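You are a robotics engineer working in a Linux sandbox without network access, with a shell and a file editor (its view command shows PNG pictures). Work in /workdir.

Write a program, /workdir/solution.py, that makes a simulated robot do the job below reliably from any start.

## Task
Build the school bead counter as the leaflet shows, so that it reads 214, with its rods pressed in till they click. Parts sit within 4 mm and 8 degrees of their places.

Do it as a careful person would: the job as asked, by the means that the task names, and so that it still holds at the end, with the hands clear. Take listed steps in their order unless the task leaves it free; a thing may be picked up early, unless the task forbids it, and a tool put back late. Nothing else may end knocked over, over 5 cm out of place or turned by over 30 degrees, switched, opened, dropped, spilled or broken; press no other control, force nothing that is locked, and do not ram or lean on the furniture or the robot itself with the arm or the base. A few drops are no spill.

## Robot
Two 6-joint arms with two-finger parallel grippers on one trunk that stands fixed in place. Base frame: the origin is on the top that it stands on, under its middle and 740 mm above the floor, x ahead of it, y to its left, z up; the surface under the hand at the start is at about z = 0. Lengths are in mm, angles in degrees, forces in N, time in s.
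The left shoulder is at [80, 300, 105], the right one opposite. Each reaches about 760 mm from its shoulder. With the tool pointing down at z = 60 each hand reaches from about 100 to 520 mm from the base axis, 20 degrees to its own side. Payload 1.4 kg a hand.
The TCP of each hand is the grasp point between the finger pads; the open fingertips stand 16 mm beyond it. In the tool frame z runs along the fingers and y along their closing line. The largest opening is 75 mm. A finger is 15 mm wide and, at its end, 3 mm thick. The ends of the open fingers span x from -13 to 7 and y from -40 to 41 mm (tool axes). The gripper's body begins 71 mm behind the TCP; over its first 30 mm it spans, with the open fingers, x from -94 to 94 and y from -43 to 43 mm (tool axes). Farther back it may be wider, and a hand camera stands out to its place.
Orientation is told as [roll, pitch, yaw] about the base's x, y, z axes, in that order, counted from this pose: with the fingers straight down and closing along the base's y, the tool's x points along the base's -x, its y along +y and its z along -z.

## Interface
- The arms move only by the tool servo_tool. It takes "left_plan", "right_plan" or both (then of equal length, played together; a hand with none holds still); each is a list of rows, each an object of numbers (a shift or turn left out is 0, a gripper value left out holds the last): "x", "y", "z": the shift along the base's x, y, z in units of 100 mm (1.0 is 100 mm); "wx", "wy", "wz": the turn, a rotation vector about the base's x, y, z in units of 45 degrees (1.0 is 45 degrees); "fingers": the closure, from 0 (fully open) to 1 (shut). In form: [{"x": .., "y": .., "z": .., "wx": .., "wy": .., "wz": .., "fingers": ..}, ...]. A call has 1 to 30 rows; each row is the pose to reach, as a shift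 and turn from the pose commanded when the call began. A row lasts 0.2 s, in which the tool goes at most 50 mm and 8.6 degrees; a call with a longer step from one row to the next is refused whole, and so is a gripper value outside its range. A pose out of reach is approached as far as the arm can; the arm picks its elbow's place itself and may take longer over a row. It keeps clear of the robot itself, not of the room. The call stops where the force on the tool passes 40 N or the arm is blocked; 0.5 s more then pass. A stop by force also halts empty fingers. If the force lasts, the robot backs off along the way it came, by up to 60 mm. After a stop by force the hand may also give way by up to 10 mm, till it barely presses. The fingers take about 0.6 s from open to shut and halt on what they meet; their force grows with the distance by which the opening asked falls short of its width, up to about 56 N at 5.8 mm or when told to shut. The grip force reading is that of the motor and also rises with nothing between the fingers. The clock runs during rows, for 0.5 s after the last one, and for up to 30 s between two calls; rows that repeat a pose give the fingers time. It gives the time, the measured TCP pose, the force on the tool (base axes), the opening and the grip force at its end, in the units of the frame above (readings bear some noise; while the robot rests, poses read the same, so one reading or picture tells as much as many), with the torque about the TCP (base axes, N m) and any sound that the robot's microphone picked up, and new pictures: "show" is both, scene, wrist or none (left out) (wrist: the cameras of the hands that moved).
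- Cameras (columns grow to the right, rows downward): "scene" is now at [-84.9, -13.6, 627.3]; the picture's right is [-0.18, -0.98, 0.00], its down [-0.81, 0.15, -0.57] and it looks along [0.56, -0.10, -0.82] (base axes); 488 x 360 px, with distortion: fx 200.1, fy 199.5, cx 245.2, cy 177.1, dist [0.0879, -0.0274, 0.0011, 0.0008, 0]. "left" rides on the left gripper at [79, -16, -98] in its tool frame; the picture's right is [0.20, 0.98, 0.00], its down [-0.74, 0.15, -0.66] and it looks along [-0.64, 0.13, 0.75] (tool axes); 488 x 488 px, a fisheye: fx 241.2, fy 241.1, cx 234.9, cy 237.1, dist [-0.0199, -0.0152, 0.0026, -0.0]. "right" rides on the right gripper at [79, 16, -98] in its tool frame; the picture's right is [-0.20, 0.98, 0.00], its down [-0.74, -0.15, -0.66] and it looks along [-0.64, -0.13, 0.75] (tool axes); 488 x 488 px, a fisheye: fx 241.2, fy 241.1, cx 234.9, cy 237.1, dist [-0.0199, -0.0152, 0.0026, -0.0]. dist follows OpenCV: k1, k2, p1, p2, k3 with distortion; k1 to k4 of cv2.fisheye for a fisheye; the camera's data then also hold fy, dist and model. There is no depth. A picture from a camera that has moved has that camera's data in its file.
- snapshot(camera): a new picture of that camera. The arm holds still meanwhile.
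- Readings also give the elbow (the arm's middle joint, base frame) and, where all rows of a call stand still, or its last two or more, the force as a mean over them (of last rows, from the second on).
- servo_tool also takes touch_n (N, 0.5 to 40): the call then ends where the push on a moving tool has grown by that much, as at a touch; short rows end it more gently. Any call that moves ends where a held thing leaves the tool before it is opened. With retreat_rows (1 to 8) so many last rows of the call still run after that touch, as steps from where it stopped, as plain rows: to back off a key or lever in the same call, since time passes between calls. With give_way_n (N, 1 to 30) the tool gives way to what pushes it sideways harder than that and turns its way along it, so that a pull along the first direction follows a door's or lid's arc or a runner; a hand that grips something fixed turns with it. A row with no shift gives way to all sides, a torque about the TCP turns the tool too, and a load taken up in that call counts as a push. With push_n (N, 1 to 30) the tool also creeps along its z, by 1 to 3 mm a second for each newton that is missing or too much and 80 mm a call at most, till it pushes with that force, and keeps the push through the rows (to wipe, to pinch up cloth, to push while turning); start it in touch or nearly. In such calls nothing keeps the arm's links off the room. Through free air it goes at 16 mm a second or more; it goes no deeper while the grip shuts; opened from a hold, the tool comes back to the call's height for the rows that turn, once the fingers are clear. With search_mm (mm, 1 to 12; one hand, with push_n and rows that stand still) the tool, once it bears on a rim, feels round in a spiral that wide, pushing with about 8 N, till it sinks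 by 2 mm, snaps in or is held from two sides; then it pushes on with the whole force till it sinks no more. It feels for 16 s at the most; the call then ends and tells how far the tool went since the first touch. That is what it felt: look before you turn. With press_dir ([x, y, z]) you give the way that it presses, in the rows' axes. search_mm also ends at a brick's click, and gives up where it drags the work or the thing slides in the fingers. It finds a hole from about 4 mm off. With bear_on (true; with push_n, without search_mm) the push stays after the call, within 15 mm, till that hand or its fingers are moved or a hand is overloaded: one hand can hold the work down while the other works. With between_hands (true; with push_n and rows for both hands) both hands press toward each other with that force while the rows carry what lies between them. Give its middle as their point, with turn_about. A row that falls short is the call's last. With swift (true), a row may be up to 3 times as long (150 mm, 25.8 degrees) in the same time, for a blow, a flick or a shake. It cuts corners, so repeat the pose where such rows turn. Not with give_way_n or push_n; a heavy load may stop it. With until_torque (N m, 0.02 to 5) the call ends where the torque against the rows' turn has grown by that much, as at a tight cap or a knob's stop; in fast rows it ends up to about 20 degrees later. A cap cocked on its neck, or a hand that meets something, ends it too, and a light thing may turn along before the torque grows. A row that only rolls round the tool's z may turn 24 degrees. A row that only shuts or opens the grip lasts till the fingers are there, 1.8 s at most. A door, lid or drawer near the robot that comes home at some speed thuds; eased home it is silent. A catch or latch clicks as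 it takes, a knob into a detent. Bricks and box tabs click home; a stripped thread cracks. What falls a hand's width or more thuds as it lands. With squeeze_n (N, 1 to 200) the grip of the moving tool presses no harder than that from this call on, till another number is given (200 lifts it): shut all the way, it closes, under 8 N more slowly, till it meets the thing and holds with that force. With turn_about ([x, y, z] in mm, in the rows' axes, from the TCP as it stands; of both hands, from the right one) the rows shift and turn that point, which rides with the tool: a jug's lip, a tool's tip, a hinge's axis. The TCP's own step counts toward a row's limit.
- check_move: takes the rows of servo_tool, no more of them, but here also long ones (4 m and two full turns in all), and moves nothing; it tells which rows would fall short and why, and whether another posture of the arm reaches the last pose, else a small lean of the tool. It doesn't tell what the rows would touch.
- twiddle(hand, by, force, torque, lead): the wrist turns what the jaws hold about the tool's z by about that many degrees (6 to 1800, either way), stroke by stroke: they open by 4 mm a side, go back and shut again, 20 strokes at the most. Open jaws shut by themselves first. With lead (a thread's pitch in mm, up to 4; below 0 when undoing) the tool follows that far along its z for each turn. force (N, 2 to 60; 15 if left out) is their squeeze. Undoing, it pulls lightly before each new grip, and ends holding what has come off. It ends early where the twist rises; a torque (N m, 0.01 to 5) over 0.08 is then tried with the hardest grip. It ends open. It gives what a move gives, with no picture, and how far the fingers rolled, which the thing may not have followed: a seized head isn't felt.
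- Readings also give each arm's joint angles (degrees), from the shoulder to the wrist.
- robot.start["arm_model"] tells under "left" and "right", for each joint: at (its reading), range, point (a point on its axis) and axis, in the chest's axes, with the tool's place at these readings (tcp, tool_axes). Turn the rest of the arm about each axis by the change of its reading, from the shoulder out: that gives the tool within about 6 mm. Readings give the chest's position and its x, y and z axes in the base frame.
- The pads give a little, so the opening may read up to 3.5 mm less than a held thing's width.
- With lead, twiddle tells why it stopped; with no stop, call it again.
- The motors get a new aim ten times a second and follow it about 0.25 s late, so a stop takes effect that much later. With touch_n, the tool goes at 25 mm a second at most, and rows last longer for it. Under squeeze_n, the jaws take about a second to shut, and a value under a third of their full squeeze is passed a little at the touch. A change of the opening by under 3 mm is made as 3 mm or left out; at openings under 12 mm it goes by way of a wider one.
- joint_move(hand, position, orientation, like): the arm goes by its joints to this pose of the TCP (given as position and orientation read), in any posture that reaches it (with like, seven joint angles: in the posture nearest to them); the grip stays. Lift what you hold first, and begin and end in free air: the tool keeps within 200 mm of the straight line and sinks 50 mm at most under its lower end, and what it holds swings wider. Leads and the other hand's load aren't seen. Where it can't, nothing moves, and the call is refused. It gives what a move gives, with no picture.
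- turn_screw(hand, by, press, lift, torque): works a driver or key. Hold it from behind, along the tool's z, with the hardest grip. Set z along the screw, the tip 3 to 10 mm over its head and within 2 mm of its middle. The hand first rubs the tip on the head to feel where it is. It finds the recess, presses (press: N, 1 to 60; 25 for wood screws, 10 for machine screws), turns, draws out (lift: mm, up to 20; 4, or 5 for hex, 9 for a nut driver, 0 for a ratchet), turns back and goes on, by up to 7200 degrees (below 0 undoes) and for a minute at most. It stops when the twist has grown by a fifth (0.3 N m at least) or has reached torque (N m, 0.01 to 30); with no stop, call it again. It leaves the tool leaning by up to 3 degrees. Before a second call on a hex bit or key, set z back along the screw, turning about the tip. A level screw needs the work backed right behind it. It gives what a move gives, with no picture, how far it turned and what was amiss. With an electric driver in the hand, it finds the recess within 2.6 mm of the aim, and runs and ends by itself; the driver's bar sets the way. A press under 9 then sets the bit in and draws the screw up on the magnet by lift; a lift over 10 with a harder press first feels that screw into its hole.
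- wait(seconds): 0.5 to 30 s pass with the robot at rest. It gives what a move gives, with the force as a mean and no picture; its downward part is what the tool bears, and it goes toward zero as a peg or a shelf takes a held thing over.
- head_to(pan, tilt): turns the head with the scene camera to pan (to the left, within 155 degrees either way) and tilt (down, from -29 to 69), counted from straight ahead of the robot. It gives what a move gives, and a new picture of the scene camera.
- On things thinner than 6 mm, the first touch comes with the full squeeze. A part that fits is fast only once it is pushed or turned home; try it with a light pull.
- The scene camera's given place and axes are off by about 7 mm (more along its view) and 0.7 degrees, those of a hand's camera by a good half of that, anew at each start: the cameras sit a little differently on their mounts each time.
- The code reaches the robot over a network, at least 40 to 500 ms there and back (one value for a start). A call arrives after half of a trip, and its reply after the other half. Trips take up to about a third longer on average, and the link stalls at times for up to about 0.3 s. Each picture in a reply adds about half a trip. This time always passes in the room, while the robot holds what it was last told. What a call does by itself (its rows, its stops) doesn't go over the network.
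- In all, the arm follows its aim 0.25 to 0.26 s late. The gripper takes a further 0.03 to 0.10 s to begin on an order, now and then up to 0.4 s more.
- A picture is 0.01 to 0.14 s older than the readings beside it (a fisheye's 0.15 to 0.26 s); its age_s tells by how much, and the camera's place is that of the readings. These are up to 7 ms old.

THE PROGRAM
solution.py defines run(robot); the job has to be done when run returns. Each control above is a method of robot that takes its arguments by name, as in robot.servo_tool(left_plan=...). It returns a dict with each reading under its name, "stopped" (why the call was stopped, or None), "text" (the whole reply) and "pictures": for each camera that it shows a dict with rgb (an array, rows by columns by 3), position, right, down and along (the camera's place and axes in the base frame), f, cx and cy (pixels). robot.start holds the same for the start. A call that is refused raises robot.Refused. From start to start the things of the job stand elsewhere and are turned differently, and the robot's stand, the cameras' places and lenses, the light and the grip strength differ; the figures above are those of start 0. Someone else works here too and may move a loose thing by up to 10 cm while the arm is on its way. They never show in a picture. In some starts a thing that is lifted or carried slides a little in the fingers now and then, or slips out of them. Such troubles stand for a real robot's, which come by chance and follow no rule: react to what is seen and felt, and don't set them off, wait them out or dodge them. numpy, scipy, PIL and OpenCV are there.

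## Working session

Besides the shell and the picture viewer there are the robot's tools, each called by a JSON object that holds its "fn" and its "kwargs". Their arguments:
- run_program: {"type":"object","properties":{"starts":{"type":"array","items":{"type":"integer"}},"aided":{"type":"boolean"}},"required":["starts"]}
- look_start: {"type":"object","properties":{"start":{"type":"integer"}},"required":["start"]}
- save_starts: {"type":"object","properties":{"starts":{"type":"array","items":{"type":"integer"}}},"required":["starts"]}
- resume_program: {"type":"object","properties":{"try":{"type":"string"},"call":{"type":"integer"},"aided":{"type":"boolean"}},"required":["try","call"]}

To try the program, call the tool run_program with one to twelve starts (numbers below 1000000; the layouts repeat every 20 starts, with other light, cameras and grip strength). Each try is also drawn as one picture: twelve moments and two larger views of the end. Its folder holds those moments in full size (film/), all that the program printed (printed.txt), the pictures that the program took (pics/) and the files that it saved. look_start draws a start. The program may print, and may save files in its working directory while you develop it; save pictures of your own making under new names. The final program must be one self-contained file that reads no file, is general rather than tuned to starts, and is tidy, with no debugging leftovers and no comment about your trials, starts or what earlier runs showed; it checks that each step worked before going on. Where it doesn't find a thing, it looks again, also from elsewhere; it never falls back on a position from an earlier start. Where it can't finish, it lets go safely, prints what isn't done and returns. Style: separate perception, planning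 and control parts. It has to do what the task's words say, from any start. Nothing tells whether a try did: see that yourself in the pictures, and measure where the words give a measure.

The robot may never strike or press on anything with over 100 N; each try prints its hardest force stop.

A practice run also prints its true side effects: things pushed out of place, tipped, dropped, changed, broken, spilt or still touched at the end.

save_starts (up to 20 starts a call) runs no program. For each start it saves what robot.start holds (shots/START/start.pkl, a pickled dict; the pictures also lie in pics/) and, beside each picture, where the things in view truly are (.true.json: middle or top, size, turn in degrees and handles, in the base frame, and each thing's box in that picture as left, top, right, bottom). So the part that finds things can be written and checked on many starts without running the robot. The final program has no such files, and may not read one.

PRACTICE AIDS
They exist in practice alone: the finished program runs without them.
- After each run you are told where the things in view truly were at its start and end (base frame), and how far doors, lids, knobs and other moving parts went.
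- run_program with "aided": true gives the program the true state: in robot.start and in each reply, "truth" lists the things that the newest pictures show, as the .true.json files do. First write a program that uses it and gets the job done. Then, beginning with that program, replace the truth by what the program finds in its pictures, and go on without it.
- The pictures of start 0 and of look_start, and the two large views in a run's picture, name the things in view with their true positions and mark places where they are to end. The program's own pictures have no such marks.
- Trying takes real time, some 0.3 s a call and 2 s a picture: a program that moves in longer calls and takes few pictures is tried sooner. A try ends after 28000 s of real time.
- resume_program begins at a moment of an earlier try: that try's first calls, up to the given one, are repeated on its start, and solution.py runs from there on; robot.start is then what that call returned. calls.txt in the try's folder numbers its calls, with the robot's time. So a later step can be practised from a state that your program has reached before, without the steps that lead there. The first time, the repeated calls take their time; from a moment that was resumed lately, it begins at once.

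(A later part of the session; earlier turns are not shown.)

```bash
cd /workdir; cat src/35_scene.py
```

```text
class Scene:
    """Keeps track of the parts: fits them anew in each view, and searches for those that aren't in their place."""
    DRIFT = np.array([0.3, 0.3, 0.0, 0.0, 0.0, 0.15])
    NUDGE = np.array([6.0, 6.0, 0.0, 0.0, 0.0, 3.0])
    ANYWHERE = np.array([40.0, 40.0, 0.0, 0.0, 0.0, 8.0])
    PROPPED = np.array([0.0, 0.0, 9.0, 9.0, 9.0, 0.0])
    UNPRESSED = np.array([0.0, 0.0, 9.0, 1.0, 1.0, 0.0])
    SWAY = np.array([0.0, 0.0, 0.0, 0.08, 0.08, 0.0])
    SIGHT = 480.0
    GIVE = 0.8

    def __init__(self, belief):
        self.belief = belief
        self.table, self.base, self.rail = Body(belief), Base(belief), Rail(belief)
        self.bead_tray, self.rod_tray = Tray(belief, "bead tray", 215, 130), Tray(belief, "rod tray", 210, 155)
        self.holder = Holder(belief, self.rod_tray)
        self.rods = [Rod(belief, self.holder) for _ in range(3)]
        self.beads = [Bead(belief, colour) for colour, count in COLUMNS for _ in range(count)]
        self.parts = [self.base, self.bead_tray, self.rod_tray, self.holder, self.rail] + self.rods + self.beads
        self.heaps, self.hems = [], []

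    # ---- What is known

    def obstacles(self, *left_out):
        """The solids of all that stands on the table."""
        standing = [part for part in self.parts if part.known and not part.is_held()]
        return self.heaps + [solid for part in standing if part not in left_out for solid in part.solids()]

    def screens(self, part):
        """The solids that may hide a part, and those against which its edges don't show."""
        others = [other for other in self.parts if other is not part and other.known and not other.root().lost]
        alike = [other for other in others if isinstance(other, Bead) and other.colour == part.colour]
        return tuple([solid for other in group for solid in other.solids()] for group in (others, alike))

    def floor(self, point):
        """The height at which a small thing rests at this point."""
        for part, height in ((self.base, 2 * Base.half[2]), (self.bead_tray, Tray.FLOOR), (self.rod_tray, Tray.FLOOR)):
            if part.known and part.covers(point):
                return height
        return 0.0

    def loose_beads(self, colour):
        return [bead for bead in self.beads if bead.colour == colour and bead.parent is not self.base]

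    # ---- What the hands have done and felt

    @staticmethod
    def _free(part):
        if part.is_held():
            part.parent.load = None
        elif part.parent is not None:
            part.parent.detach(part)

    def grasped(self, arm, part):
        """The arm has shut its fingers on the part, which lines the part up with the pads."""
        local = inverse(arm.pose()) @ part.pose()
        point = np.clip(inverse(local)[:3, 3], -part.spine, part.spine)
        if isinstance(part, Rod) and local[0, 2] + local[2, 2] > 0:
            local, point = local @ END_OVER_END, -point
        up = unit(local[:3, 2] * [1, 0, 1])
        across = EY if part.is_round else EY * np.sign(local[1, 1])
        axes = np.column_stack([np.cross(across, up), across, up])
        sigma = part.HELD_SIGMA + part.fell * np.array([0.0, 0.0, 0.0, 0.0, 1.5, 0.0])
        self._free(part)
        part.place(frame(apply(local, point) * [1, 0, 1] - axes @ point, axes), sigma, arm, point)
        arm.load, part.fell = part, False

    def _felt(self, part, seat, axes, expected):
        """The held part lies at this distance from its seat along each of the axes."""
        miss = expected - axes @ (part.underside() + part.half[2] * EZ - seat.pose()[:3, 3])
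        jacobian = axes @ motions(part.twists() - seat.body.twists(), part.underside())
        self.belief.correct(self.belief.save(), jacobian, miss, np.full(len(axes), 0.7 ** -2))

    def _swayed(self, seat):
        """The rods have some play in their holes: those that were touched may lean anew."""
        for rod in seat.rods():
            rod.place(rod.origin, rod.SEATED_SIGMA, self.base, rod.pivot)

    def missed(self, part, seat):
        """The held part bears on the rim of its seat."""
        self._felt(part, seat, EZ[None], -self.GIVE)
        self._swayed(seat)

    def entered(self, part, seat):
        self._felt(part, seat, np.array([EX, EY]), 0.0)

    def released(self, arm, seat):
        """The arm has let go of its part at a seat."""
        part = arm.load
        if seat.body is self.table:
            self.set_down(part, part.position())
            part.lost = part.fell = bool(part.roll)
            return
        host = self.base if isinstance(seat.body, Rod) else seat.body
        self._free(part)
        self._swayed(seat)
        host.attach(part, seat.hole)
        host.root().loosen(self.NUDGE / 4)

    def _resting_pose(self, part, point, heading):
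        floor = self.floor(point) if isinstance(part, (Bead, Rod, Rail)) else 0.0
        return flat_frame([*point[:2], floor + abs(apply(part.LYING, part.half)[2])], heading) @ part.LYING

    def set_down(self, part, point):
        """The part is neither held nor in the counter, but rests at about this point."""
        self._free(part)
        part.place(self._resting_pose(part, point, part.heading()), np.zeros(6))
        part.stir(self.NUDGE / 3)

    def dropped(self, part):
        """The part has gone from where it was, and may lie in any way."""
        self.set_down(part, part.position())
        part.lost = part.fell = True

    # ---- Pictures of the head's camera

    def overview(self, view):
        """Takes rough places for the lost parts from a view of the whole table."""
        self._search_beads(view, WORK_LOW, WORK_HIGH)
        for part in (self.base, self.bead_tray, self.rod_tray, self.rail):
            if part.lost and part.parent is None:
                self._search(view, part, WORK_LOW, WORK_HIGH)

    def first_overview(self, view):
        """Finds the base, the beads with their tray, and the heaps of cloth."""
        self.heaps = [Solid(frame(point), [0.7 * radius, 0.7 * radius, min(125.0, 2.5 * radius)], True)
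                      for point, radius in find_cloth(view, 30.0, 25.0)]
        self._search(view, self.base, WORK_LOW, WORK_HIGH)
        spots = [point for colour, count in COLUMNS for point in find_beads(view, colour)[:count]]
        if spots:
            self._search(view, self.bead_tray, *self._region(np.median(spots, 0)))
        self._search_beads(view, WORK_LOW, WORK_HIGH)

    def note_hems(self, view):
        """Notes how far the cloth spreads over the table."""
        self.hems = [Solid(frame(point), [radius, radius, 25.0], True) for point, radius in find_cloth(view, 5.0, 17.0)]

    # ---- Pictures of the hands' cameras

    def calibrate(self, view):
        """Lines up a hand's camera with the holes and beads; returns whether enough of them matched."""
        marks = [(bead.colour, bead, np.zeros(3)) for bead in self.beads if not bead.lost]
        spots = [(colour, view.project(point)) for colour, _ in COLUMNS for point in find_beads(view, colour)]
        if not self.base.lost:
            marks += [("hole", self.base, self.base.mouth(hole) - 1.4 * EZ) for hole in range(3)]
            spots += [("hole", view.project(point)) for point in find_holes(view, self.base.position())]
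        return len(marks) > 2 and match_marks(view, marks, spots) > 2

    def anchor(self, arm):
        """Ties the frame of all poses to an arm: pictures can't tell a shift or turn of everything together."""
        self.belief.freeze(np.r_[arm.shift[:2], arm.offset[0]])

    def observe(self, view, wanted=(), around=None):
        """Fits the parts in sight and searches for lost ones, around a point or their last place.

        Returns the parts that the view confirms.
        """
        confirmed, load, roots = [], view.camera.parent.load, [part.root() for part in wanted]
        if load:
            self._track_held(view, load)
        for rod in filter(None, self.base.rods):
            rod.loosen(self.SWAY)
        for part in self.parts:
            if part.parent is not None:
                continue
            in_sight = part in roots or np.linalg.norm(part.position() - view.eye()) < self.SIGHT
            found = self._track(view, part) if in_sight and part.known and not (part.fell and part.lost) else None
            if found is not None:
                part.lost = not found
            sought = part in roots or (found == [] and part in (self.base, self.rod_tray, self.bead_tray))
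            if part.lost and sought:
                found = self._search(view, part, *self._region(part.position() if around is None else around))
            confirmed += found or []
            if found and part is self.rod_tray and not self.holder.known:
                confirmed += self._find_holder(view)
        confirmed += self._search_beads(view, *self._region(view.eye(), self.SIGHT))
        if self.rail in confirmed and self.rail.fell and self.rail.parent is None:
            self.rail.roll = read_sockets(view, self.rail, self.screens(self.rail)[0])
        if self.base in confirmed and not any(self.base.stacks):
            self.base.sense = np.clip(self.base.sense + read_labels(view, self.base, self.screens(self.base)[0]), -9, 9)
        return confirmed

    def _fit(self, view, part):
        """Fits a part with what it carries; returns those whose outlines lie on edges, or None where too little shows."""
        carried = [other for other in self.parts if other.known and other is not part and other.root() is part]
        supports = fit_parts(view, [part] + carried, self.screens)
        if not supports:
            return None
        found = [other for other, support in supports.items() if support >= other.least_support]
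        return found if part in found else []

    def _track(self, view, part):
        """Fits a part as lying where it lay, or else as having been nudged."""
        arm, position = view.camera.parent, part.position()
        if not part.fell and abs(self._resting_pose(part, position, 0.0)[2, 3] - position[2]) > 1:
            self.set_down(part, position)
        for sigma, slack in ((self.DRIFT, 0.0), (self.NUDGE + part.fell * self.PROPPED / 2, 3.0)):
            saved = self.belief.save()
            part.stir(sigma)
            self.belief.loosen(arm.slack, slack * arm.SLACK_SIGMA)
            found = self._fit(view, part)
            if found:
                return found
            self.belief.restore(saved)
            if found is None:
                break
        return found

    def _track_held(self, view, part):
        """Fits a held part as it last sat, or else as having slid and turned between the pads."""
        def support():
            supports = fit_parts(view, [part, *part.features], lambda shape: self.screens(part))
            return min((supports[shape] for shape in part.features or [part] if shape in supports), default=0.0)

        part.loosen(0.3 * part.HELD_SIGMA)
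        saved = self.belief.save()
        steady = support()
        if steady + part.slide_gain < 0.95:
            fitted = self.belief.save()
            self.belief.restore(saved)
            part.loosen(part.SLIDE_SIGMA)
            if support() <= max(steady + part.slide_gain, 0.6):
                self.belief.restore(fitted)

    # ---- Searching

    @staticmethod
    def _region(middle, reach=140.0):
        return np.clip(middle[:2] - reach, WORK_LOW, WORK_HIGH - 50), np.clip(middle[:2] + reach, WORK_LOW + 50, WORK_HIGH)

    def _lay(self, view, part, spots, roll=0, propped=False):
        """Guesses that a part rests in this posture with its marks in line with the spots."""
        if part.known and (spots[-1] - spots[0]) @ part.pose()[:3, 0] < 0:
            spots = spots[::-1]
        part.roll = roll
        pose = self._resting_pose(part, spots.mean(0), bearing(spots[-1] - spots[0]))
        part.place(shifted(pose, propped * self.PROPPED[:3]), np.zeros(6))
        part.stir(self.ANYWHERE + propped * self.PROPPED)
        pin(view, part, spots)

    def _seat(self, part, host, hole):
        """Guesses that a part has dropped into or onto a hole."""
        host.attach(part, hole)
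        if isinstance(part, Rod) and host is self.base:
            part.loosen(self.UNPRESSED)

    @contextlib.contextmanager
    def _supposing(self, part, guess):
        """Follows a guess at a lost part's place, and takes it back unless the part has stopped being lost."""
        saved, earlier = self.belief.save(), dict(vars(part))
        guess()
        part.lost = True
        yield
        if part.lost:
            self._free(part)
            self.belief.restore(saved)
            vars(part).update(earlier)

    def _adopt(self, view, part, guess):
        """Keeps a guess if the view confirms it, and returns what it confirms. The head's camera gives mere hints."""
        with self._supposing(part, guess):
            part.lost = False
            found = [part] if view.fingers is None else self._fit(view, part)
            part.lost = not found
        part.known |= bool(found)
        part.lost |= part.fell and view.fingers is None
        return found

    def _best_guess(self, view, part, guesses):
        """The one of these guesses at a fallen part, each with its handicap, that the view supports well, as a list."""
        best, best_support = [], part.least_support
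        for guess, handicap in guesses:
            with self._supposing(part, guess):
                support = fit_parts(view, [part], self.screens).get(part, 0.0) - handicap
            if support > best_support:
                best, best_support = [guess], support
        return best

    def _try_places(self, view, part, places):
        """Tries a lost part at these sets of spots, a fallen one also in each posture and in the holes that it fits."""
        guesses = [functools.partial(self._lay, view, part, spots) for spots in places]
        if part.fell and view.fingers is not None:
            seated = [(functools.partial(self._seat, part, host, hole), 0.15)
                      for host in (self.holder, self.base) if host.known for hole in host.holes_for(part)]
            lying = [(functools.partial(guess, roll, propped), handicap)
                     for guess in guesses for roll, propped, handicap in part.POSTURES]
            guesses = self._best_guess(view, part, seated + lying)
        return next(filter(None, (self._adopt(view, part, guess) for guess in guesses)), [])

    def _search(self, view, part, low, high):
        """Searches a region for the base, a tray, the rail or a rod; returns what is found."""
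        if isinstance(part, Bead):
            return self._try_places(view, part, [])
        if isinstance(part, Rod):
            wooden = [other for other in [self.base] + self.rods if not other.lost]
            return self._try_places(view, part, find_rods(view, low, high, [other.solids()[0] for other in wooden]))
        others = [other for other in (self.base, self.bead_tray, self.rod_tray) if other is not part and not other.lost]
        top = 2 * part.half[2] + (Tray.FLOOR if part is self.rail else 0.0)
        rectangles = find_rectangles(view, part.half, top, part.colour or "wood", low, high, 3.0)[:3]
        places = [point + np.outer([-1, 1], part.half[0] * direction(heading)) for score, point, heading in rectangles
                  if score > 0.25 and (part is self.rail or not any(other.covers(point, 30) for other in others))]
        return self._try_places(view, part, places)

    def _search_beads(self, view, low, high):
        """Gives each lost bead a place of its colour that no other bead has; returns those beads."""
        found = []
        for colour, _ in COLUMNS:
            lost = [bead for bead in self.loose_beads(colour) if bead.lost and bead.parent is None]
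            taken = [solid for part in self.beads + [self.base] if not part.lost for solid in part.solids()]
            for point in find_beads(view, colour, low, high, taken) if lost else []:
                bead = min(lost, key=lambda bead: np.linalg.norm(bead.position() - point), default=None)
                if bead and self._try_places(view, bead, [point[None]]):
                    lost.remove(bead)
                    found.append(bead)
        return found

    def _find_holder(self, view):
        """Finds on which side of their tray the rods stand; returns them with their holder."""
        def fit(side):
            self.rod_tray.loosen(self.NUDGE)
            self.holder.place(frame([0, side * Holder.OFF_MIDDLE, Tray.FLOOR + Holder.half[2] - self.rod_tray.half[2]]),
                              [0.3, 0.3, 0.3, 0.0, 0.0, 0.1], self.rod_tray)
            for hole, rod in enumerate(self.rods):
                self.holder.attach(rod, hole)
            return fit_parts(view, [self.holder, self.rod_tray] + self.rods, self.screens).get(self.holder, 0.0)

        saved, supports = self.belief.save(), {}
        for side in (1, -1):
            supports[side] = fit(side)
            self.belief.restore(saved)
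        side = max(supports, key=supports.get)
        if supports[side] < max(0.6, supports[-side] + 0.15):
            return []
        fit(side)
        for part in [self.holder] + self.rods:
            part.known, part.lost = True, False
        return [self.holder] + self.rods
```

```bash
cd /workdir; cat src/40_planning.py
```

```text
# ======================================================================================
# Planning
# ======================================================================================

CRUISE = 205.0
LEAST_MARGIN = 2.5


def spheres_along(start, end, radius, spacing):
    """Rows of x, y, z and radius."""
    count = int(np.ceil(np.linalg.norm(np.subtract(end, start)) / spacing)) + 1
    return np.c_[np.linspace(start, end, count), np.full(count, float(radius))]


def moved_spheres(pose, spheres):
    return np.c_[apply(pose, spheres[:, :3]), spheres[:, 3]]


@functools.lru_cache(maxsize=None)
def gripper_spheres(side, opening):
    """Spheres that cover the fingers, their rack, the motors and the camera, in the tool's frame."""
    spheres = []
    for z, radius in ((14.3, 1.7), (9, 2.2), (3, 2.8), (-4, 3.4), (-13, 4.5), (-25, 7), (-40, 10), (-55, 12.5)):
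        back = -7 - 0.92 * (16 - z)
        for y in (opening / 2 + radius, -opening / 2 - radius):
            spheres.append(spheres_along([5 - radius, y, z], [back + radius, y, z], radius, 2 * radius + 2))
    spheres += [spheres_along([-81, y, -69], [-8, y, -69], 13, 20) for y in (-30, -10, 10, 30)]
    spheres.append(spheres_along([-44, 0, -115], [-44, 0, -170], 40, 30))
    spheres.append(spheres_along([10, 0, -120], [70, 0, -120], 15, 15))
    spheres.append([[-95, 0, -172, 44], [86, 18 if side == "right" else -18, -112, 30]])
    return np.vstack(spheres)


def link_spheres(arm, pose):
    """Spheres that cover the upper arm, the forearm and the wrist."""
    points = arm.kinematics.chain(arm.kinematics.joints(pose))[1]
    return np.vstack([spheres_along(points[i], points[i + 1], radius, 35)[1:] for i, radius in ((1, 36), (2, 45), (3, 45))])


def part_spheres(part):
    """Spheres that about cover a part, in its own frame."""
    return spheres_along(-part.spine, part.spine, part.half[1], 2 * part.half[1])


def clearance(spheres, solids, enough=30.0):
    """The least gap between spheres and solids, but no more than enough."""
    centres, radii = spheres[:, :3], spheres[:, 3]
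    low, high = (centres - radii[:, None]).min(0), (centres + radii[:, None]).max(0)
    for solid in solids:
        middle = solid.pose[:3, 3]
        if np.linalg.norm(np.clip(middle, low, high) - middle) < np.linalg.norm(solid.half) + enough:
            enough = min(enough, (solid.distance(centres) - radii).min())
    return enough


def hold_at(lean, point, tool_point):
    """The pose in the tool's frame of a level part that has its point at tool_point."""
    axes = attitude(0, lean).T
    return frame(tool_point - axes @ point, axes)


def low_hold(lean, point, floor_gap):
    """The hold with the fingertips over this point of a part's underside, floor_gap above it."""
    x = np.clip(lean / 10 - 1, -4, 2)
    sink = max((corner - x) * np.sin(np.radians(lean)) for corner in (-7, 5))
    return hold_at(lean, point + (floor_gap + sink) * EZ, np.array([x, 0.0, 16.0]))


def is_toppled(part, pose):
    return isinstance(part, Rod) and pose[2, 2] < 0.98


def ways_to_hold(part, at):
    """The holds that suit a part at this pose, each with its merit."""
    if isinstance(part, Rod):
        from_above = [(hold_at(lean, (75 - depth) * EZ, -2 * EX), -0.5 * abs(lean - 12) - 0.2 * (depth - 30))
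                      for lean in (9, 13, 17, 21, 25) for depth in (30, 42)]
        from_aside = [(hold_at(lean, (75 - depth) * EZ + sink * EX, [-7, 0, 16]), sink - 0.15 * lean - 0.05 * abs(depth - 30))
                      for lean in (50, 57, 64, 72, 80) for depth in (20, 45, 70) for sink in (3.7, 7.0)]
        return from_above + is_toppled(part, at) * from_aside
    if isinstance(part, Bead):
        return [(low_hold(lean, -part.half[2] * EZ, 2.5), -0.2 * abs(lean - 22))
                for lean in (-40, -25, -10, 5, 15, 20, 25, 30, 35, 40)]
    return [(low_hold(lean, np.array([x, 0.0, -part.half[2]]), 5.0), -0.08 * abs(lean - 18) - 0.07 * abs(x))
            for lean in (-35, -28, -20, -12, 0, 12, 20, 28, 35) for x in (0, -25, 25, -50, 50)]


def symmetries(part, at=np.eye(4)):
    """The turns that leave a part at this pose as it is."""
    spins = [flat_frame(np.zeros(3), spin) for spin in range(0, 360, 15 if part.is_round else 180)]
    return spins + is_toppled(part, at) * [spin @ END_OVER_END for spin in spins]


class Seat:
    """Where a part is to go: at a pose in a body's frame it just touches, and from there it sinks by depth."""
    retreat = 0.0

    def __init__(self, body, local, depth=0.0, hole=None):
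        self.body, self.local, self.depth, self.hole = body, local, depth, hole

    def pose(self, gap=0.0):
        return self.body.pose() @ self.local @ frame(gap * EZ)

    def gap(self, part):
        return apply(inverse(self.pose()), part.position())[2]

    def turns(self, part):
        """The ways in which a part may be turned at the seat, each with its cost."""
        return [(spin, 0.0) for spin in symmetries(part)]

    def rods(self):
        """The rods that a part touches on its way in."""
        return [self.body] if isinstance(self.body, Rod) else []


class RailSeat(Seat):
    """The rail's seat on the tops of the three rods, wherever these lean."""

    def __init__(self, base):
        super().__init__(base, None, Rail.SOCKET_DEPTH, 1)

    def pose(self, gap=0.0):
        tops = np.array([apply(rod.pose(), Rod.half[2] * EZ) for rod in self.rods()])
        return flat_frame(tops.mean(0) + (Rail.UPRIGHT[2] + gap) * EZ, bearing(tops[2] - tops[0]))

    def turns(self, rail):
        underside = -rail.half[2] * EZ
        return [(frame(underside, rotation(EX * tilt)) @ frame(-underside) @ spin, abs(tilt))
                for spin in symmetries(rail) for tilt in (0, -3, 3, -6, 6) if not rail.roll]

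    def rods(self):
        return self.body.rods


class TippingSeat(Seat):
    """Where an overturned rail is let go just over the table, so far tipped that it rolls toward its sockets."""
    retreat = 30.0

    def turns(self, rail):
        angle = bearing(rail.half[:0:-1]) + 15
        tips = [rotation(EX * sign * angle) for sign in (1, -1) if sign * rail.roll != 90]
        return [(spin @ frame((np.abs(tip[2]) @ rail.half - rail.half[2] + 9) * EZ, tip), 0.0)
                for spin in symmetries(rail) for tip in tips]


class Grip:
    """A way to pick a part up; it follows the part as more is learnt about its place."""
    depth = 0.0

    def __init__(self, arm, part, tool, opening, score):
        self.arm, self.part, self.tool, self.opening, self.score = arm, part, tool, opening, score

    def pose(self, gap=0.0):
        return shifted(self.part.pose() @ self.tool, gap * EZ)


class Drag(Grip):
    """A way to draw a bead along the table: the shut fingertips start just over its hole and go PRESS deeper."""
    TIP = np.array(list(itertools.product((-7.0, 5.0), (-3.2, 3.2), (16.0,))))
    PRESS = 7.0

    def __init__(self, arm, bead, axes, way):
        heights = self.TIP @ axes[2]
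        corner = self.TIP[heights < heights.min() + 1.5].mean(0)
        pose = frame(bead.position() + (bead.half[2] + 2.0) * EZ - axes @ corner, axes)
        super().__init__(arm, bead, inverse(bead.pose()) @ pose, 0, 0.0)
        self.way = way


class Stance:
    """A way to bring a held part to a seat; it follows both the seat and the part's place in the fingers."""

    def __init__(self, arm, seat, turn, score):
        self.arm, self.part, self.seat, self.depth, self.turn, self.score = arm, arm.load, seat, seat.depth, turn, score

    def pose(self, gap=0.0):
        return self.seat.pose(gap) @ self.turn @ inverse(self.part.local_pose())

    def end(self):
        """The middle of the part's underside, in the tool's frame."""
        return apply(inverse(self.arm.pose()), self.part.underside())


class Planner:
    """Offers grips, stances, lookouts and routes; it shuns poses like those that failed or have been looked from."""
    POLE = Solid(frame([5.0, 0.0, 0.0]), [50.0, 50.0, 700.0], True)
    TABLE = Solid(frame(-50 * EZ), [900.0, 900.0, 50.0])
    EYE = np.array([79.0, 0.0, -98.0])
    LEAST_GAP = -1.0

    def __init__(self, scene, arms):
        self.scene, self.arms = scene, arms
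        self.feet = {arm: [Solid(frame(arm.foot + z * EZ), [radius, radius, 50.0], True) for z, radius in ((0, 40), (100, 55))]
                     for arm in arms}
        self.fixtures = sum(self.feet.values(), [self.POLE])
        self.generator = np.random.default_rng(1)
        self.failed_at, self.looked_from = [], []

    @staticmethod
    def _dislike(arm, pose, history):
        gaps = [gap_between(pose, other) for owner, other in history if owner is arm]
        return sum(8 * max(0.0, 1 - distance / 80 - angle / 40) for distance, angle in gaps)

    def _room(self, arm, pose, opening, solids):
        """How far the gripper keeps from the robot, and the links from the robot and the solids."""
        gripper = moved_spheres(pose, gripper_spheres(arm.side, opening))
        foreign = [solid for solid in self.fixtures if solid not in self.feet[arm]]
        return min(clearance(gripper, self.fixtures), clearance(link_spheres(arm, pose), foreign + solids))

    # ---- Grips and stances

    def _rate(self, arm, part, pose, rise, opening, solids):
        """How good a pose is for gripping or releasing a part at the foot of a way up; -inf where it won't do."""
        margin = arm.margin(pose)
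        if margin >= LEAST_MARGIN:
            margin = min(margin, arm.margin(shifted(pose, rise * EZ)))
        if margin < LEAST_MARGIN:
            return -np.inf
        spheres = moved_spheres(pose, gripper_spheres(arm.side, opening))
        if np.min(spheres[:, 2] - spheres[:, 3]) < self.scene.floor(pose[:3, 3]):
            return -np.inf
        closing = [moved_spheres(pose, gripper_spheres(arm.side, width)) for width in np.arange(2 * part.half[1], opening, 6)]
        swept = np.vstack([spheres + [0, 0, height, 0] for height in (0, 4, 10, 20, 35, 55, 80, 110)] + closing)
        gap = clearance(swept[swept[:, 2] < CRUISE], solids, 10.0)
        room = self._room(arm, pose, opening, solids) if gap >= self.LEAST_GAP else 0.0
        dislike = self._dislike(arm, pose, self.failed_at)
        if room < 8 or dislike > 20:
            return -np.inf
        twist = np.abs(arm.kinematics.joints(pose)[4:]).sum()
        return min(margin, 9) + gap + 3 * min(gap - 3, 0) + room / 4 - twist / 18 - dislike

    def _turns(self, arm, part, hold, seat):
        """Yields the score and the turn of each way to bring a part, so held, to a seat."""
        solids, deepest = self.scene.obstacles(part), seat.pose(-seat.depth)
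        for turn, cost in seat.turns(part):
            score = self._rate(arm, part, deepest @ turn @ inverse(hold), seat.depth + 7, part.OPENINGS[-1], solids)
            if score > -np.inf:
                yield score - cost, turn

    def stances(self, arm, seat):
        """The ways to bring what an arm holds to the seat."""
        return [Stance(arm, seat, turn, score) for score, turn in self._turns(arm, arm.load, arm.load.local_pose(), seat)]

    def grips(self, part, seats, at=None):
        """Yields the grips on a part (as it lies, or at another pose) that can bring it to one of the seats."""
        at, solids = part.pose() if at is None else at, self.scene.obstacles(part)
        rise = 38.0 if isinstance(part, Rod) else 20.0
        for arm, (hold, merit) in itertools.product(self.arms, ways_to_hold(part, at)):
            onward = [score for seat in seats for score, _ in self._turns(arm, part, hold, seat)]
            for turn in symmetries(part, at) if onward else []:
                tool = turn @ inverse(hold)
                score, opening = max((self._rate(arm, part, at @ tool, rise, opening, solids) + 0.6 * opening, opening)
                                     for opening in part.OPENINGS)
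                if score > -np.inf:
                    yield Grip(arm, part, tool, opening, score + merit + max(onward) + 3.0 * (arm is self.arms[0]))

    def _ways_out(self, bead):
        """The few best straight ways along which a bead can slide to a roomier place."""
        def room(way):
            spheres = moved_spheres(shifted(bead.pose(), way), part_spheres(bead))
            return clearance(spheres, self.fixtures, 100.0) / 3 + clearance(spheres, solids, 20.0) - np.linalg.norm(way) / 15

        def is_free(way):
            gaps = [clearance(spheres_along(start, start + share * way, bead.half[0], 5.0), solids, 3.0) for share in (0, 1)]
            return gaps[1] > gaps[0] - 1 and 112 < start[0] + way[0] < 340

        start, solids = bead.position(), self.scene.obstacles(bead) + self.scene.hems
        ways = [length * direction(heading) for length in (25, 50, 75, 100) for heading in range(0, 360, 15)]
        return sorted((way for way in ways if room(way) > room(0 * way) + 3 and is_free(way)), key=room)[:-7:-1]

    def drags(self, part):
        """Yields ways to drag a bead out of a place that is too tight for a grip."""
        solids = self.scene.obstacles(part) + self.scene.hems + [self.TABLE]
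        attitudes = [attitude(heading, lean) @ rotation(EZ * roll)
                     for heading in range(0, 360, 20) for lean in (20, 32, 44) for roll in range(0, 360, 30)]
        for rank, way in enumerate(self._ways_out(part) if isinstance(part, Bead) else []):
            for arm, axes in itertools.product(self.arms, attitudes):
                drag = Drag(arm, part, axes, way)
                scores = (self._rate(arm, part, shifted(drag.pose(-4.0), share * way), 20.0, 0, solids) for share in (0, 0.5, 1))
                scores = list(itertools.takewhile(np.isfinite, scores))
                if len(scores) == 3:
                    drag.score = min(scores) - rank
                    yield drag

    def free_depth(self, stance, most):
        """How far, up to most, a stance can be followed down with the fingers open."""
        spheres = gripper_spheres(stance.arm.side, stance.part.OPENINGS[-1])
        depth, solids = stance.depth, self.scene.obstacles()
        while depth + 5 <= most:
            pose = stance.pose(-depth - 5)
            if clearance(np.vstack([moved_spheres(pose, spheres), link_spheres(stance.arm, pose)]), solids) < 6:
                break
            depth += 5
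        return depth

    # ---- Places to put a part down

    def resting_places(self, part):
        """Seats where a part can wait: free holes of the holder for a rod, else roomy spots on the table or in a tray."""
        scene = self.scene
        if isinstance(part, Rod):
            return [Seat(scene.holder, frame(scene.holder.mouth(hole) + Rod.half[2] * EZ), Holder.HOLE_DEPTH, hole)
                    for hole in scene.holder.holes_for(part)]
        solids, places = scene.obstacles(part) + scene.hems + self.fixtures, []
        for x, y, heading in itertools.product(range(120, 341, 20), range(-400, 301, 20), range(0, 1 if part.is_round else 180, 30)):
            pose = flat_frame([x, y, scene.floor([x, y, 0]) + part.half[2]], heading)
            room = clearance(moved_spheres(pose, part_spheres(part)), solids)
            if room > 10:
                places.append((np.hypot(x - 250, y / 2) - 4 * room, pose))
        seats = []
        for _, pose in sorted(places, key=lambda place: place[0]):
            if all(np.dot(gap_between(pose, seat.local), [1, 1]) > 55 for seat in seats):
                seats.append(Seat(scene.table, pose))
        return seats

    def relay_places(self, part, seat):
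        """A few resting places at which a part can be gripped anew so that it reaches the seat, or else be tipped over."""
        if part.roll:
            return [TippingSeat(place.body, place.local) for place in self.resting_places(part)[:12]]
        handy = (place for place in self.resting_places(part)[:15] if any(self.grips(part, [seat], place.pose(-place.depth))))
        return list(itertools.islice(handy, 4))

    # ---- Places to look from and to rest

    def lookouts(self, arm, target, facing=None):
        """Yields the score and the pose of views of a target, or of its side that faces a given way."""
        azimuth, solids = bearing(target - arm.foot), self.scene.obstacles()
        for turn, lean, back in itertools.product(range(-60, 61, 15), (20, 27, 34), (-40, 0, 50, 100, 160, 220)):
            position = target - back * direction(azimuth + turn)
            pose = frame([*position[:2], CRUISE + 10], attitude(azimuth + turn, lean))
            if arm.margin(pose) > 5 and self._room(arm, pose, WIDEST, solids) > 25:
                sight = apply(pose, self.EYE) - target
                score = -abs(back - 50) / 30 if facing is None else 7000 * (sight @ facing) / (sight @ sight)
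                yield score - abs(turn) / 25 - lean / 10 - self._dislike(arm, pose, self.failed_at + self.looked_from), pose

    @staticmethod
    def home(arm):
        azimuth = 40 * np.sign(arm.foot[1])
        return frame(arm.foot + 280 * direction(azimuth) + 230 * EZ, attitude(azimuth, 25))

    @staticmethod
    def search_points(near):
        """Points that cover the table, the nearest first."""
        points = [np.array([x, y, 0.0]) for x in (170, 330) for y in range(-520, 400, 170)]
        return sorted(points, key=lambda point: np.linalg.norm(point - near))

    # ---- Routes

    def column(self, arm, pose):
        """Poses from this one up to cruising height, leaning and moving outward as far as the wrist and the foot need."""
        def merit(option):
            return min(arm.margin(option), LEAST_MARGIN) + min(self._room(arm, option, WIDEST, []), room) / 3

        out, room = direction(bearing(pose[:3, 3] - arm.foot)), min(self._room(arm, pose, WIDEST, []), 15.0)
        poses, count = [pose], int(np.ceil((CRUISE - pose[2, 3]) / 18))
        for _ in range(count):
            position, axes = poses[-1][:3, 3] + (CRUISE - pose[2, 3]) / count * EZ, poses[-1][:3, :3]
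            options = [frame(position + reach * out, rotation(np.cross(out, EZ) * lean) @ axes)
                       for reach in ((0, 10, 20) if len(poses) > 1 else (0,)) for lean in range(8)]
            best = next((option for option in options if merit(option) > LEAST_MARGIN + room / 3 - 0.3), None)
            best = max(options, key=merit) if best is None else best
            if arm.margin(best) < min(1.0, arm.margin(pose)):
                break
            poses.append(best)
        return poses

    @staticmethod
    def leg(arm, start, goal, steps=None):
        """Poses from start to goal along a line that is straight in the joints."""
        a, b = arm.kinematics.joints(start), arm.kinematics.joints(goal)
        steps = steps or int(np.ceil(np.abs(b - a).max() / 4)) + 1
        return [arm.kinematics.chain(joints)[0] for joints in np.linspace(a, b, steps + 1)]

    def trial_route(self, arm, pose, leeway):
        """Readings along a rough way to a pose, with its last stretch also moved by leeway to each side."""
        column = self.column(arm, pose)
        way = self.leg(arm, self.column(arm, arm.pose())[-1], column[-1], 6) + column[-3:4:-2]
        stretch = [arm.reading_for(step) for step in column[4:2:-1] + [shifted(pose, 18 * EZ), pose]]
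        readings = [arm.reading_for(step) for step in way]
        for side, order in ((EX, 1), (EY, -1), (-EX, 1), (-EY, -1)):
            readings += [shifted(step, leeway * side) for step in stretch[::order]]
        readings += [shifted(pose, leeway * side) for side in (EX, EY, -EX, -EY)]
        return [reading for reading in readings if arm.kinematics.margin(arm.kinematics.joints(reading)) > 0.5]

    def ways_up(self, arm):
        """Yields the column over a hand, and then columns that begin with a step away from the arm's foot."""
        pose = arm.pose()
        yield self.column(arm, pose)
        for length, turn in itertools.product((15, 30), (0, 45, -45, 90, -90)):
            yield self.column(arm, shifted(pose, length * direction(bearing(pose[:3, 3] - arm.foot) + turn)))

    def _spheres(self, arm, pose):
        """Spheres round the gripper and its load, with the tool at this pose."""
        spheres = moved_spheres(pose, gripper_spheres(arm.side, round(arm.opening)))
        if arm.load:
            spheres = np.vstack([spheres, moved_spheres(pose @ arm.load.local_pose(), part_spheres(arm.load))])
        return spheres

    def _vias(self, arm, start, goal):
        """Poses high over the table by way of which a route may go."""
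        azimuths = sorted(bearing(pose[:3, 3] - arm.foot) for pose in (start, goal))
        farthest, vias = max(start[0, 3], goal[0, 3], 330.0) + 25, []
        for _ in range(150):
            azimuth, radius, z, lean = self.generator.uniform([azimuths[0] - 20, 150, CRUISE, 18],
                                                              [azimuths[1] + 20, 440, CRUISE + 45, 34])
            pose = frame(arm.foot + radius * direction(azimuth) + z * EZ, attitude(azimuth, lean))
            if pose[0, 3] < farthest and arm.margin(pose) > 5:
                vias.append(pose)
        return vias[:30]

    def cruise(self, arm, start, goal):
        """Legs of poses that lead from one high pose to another, or None."""
        other = next(other for other in self.arms if other is not arm)
        others = np.vstack([self._spheres(other, other.pose()), link_spheres(other, other.pose())])
        solids = self.scene.obstacles() + [self.POLE] + self.feet[other]
        nodes = [start, goal] + self._vias(arm, start, goal)
        joints = [arm.kinematics.joints(pose) for pose in nodes]
        lowest = min(CRUISE, start[2, 3], goal[2, 3]) - 32

        def room(poses):
            hand = np.vstack([self._spheres(arm, pose) for pose in poses])
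            spheres = np.vstack([hand] + [link_spheres(arm, pose) for pose in poses])
            large = spheres[spheres[:, 3] > 12]
            apart = np.linalg.norm(large[:, None, :3] - others[:, :3], axis=2) - large[:, 3:] - others[:, 3]
            return min(clearance(spheres, solids), clearance(hand, self.feet[arm]), apart.min() - 15,
                       min(pose[2, 3] for pose in poses) - lowest)

        def length(path):
            return sum(np.linalg.norm(joints[b] - joints[a]) + 15 for a, b in zip(path, path[1:]))

        leg_room = functools.lru_cache(maxsize=None)(lambda a, b: room(self.leg(arm, nodes[a], nodes[b])))
        paths = [(0, *vias, 1) for count in range(3) for vias in itertools.permutations(range(2, len(nodes)), count)]
        paths.sort(key=length)
        most = min(room([start]), room([goal]))
        for wanted in (min(22.0, most - 3), min(12.0, most - 8), min(4.0, most - 12)):
            for path in paths:
                if all(leg_room(a, b) > wanted for a, b in zip(path, path[1:])):
                    return [self.leg(arm, nodes[a], nodes[b])[1:] for a, b in zip(path, path[1:])]
        return None
```

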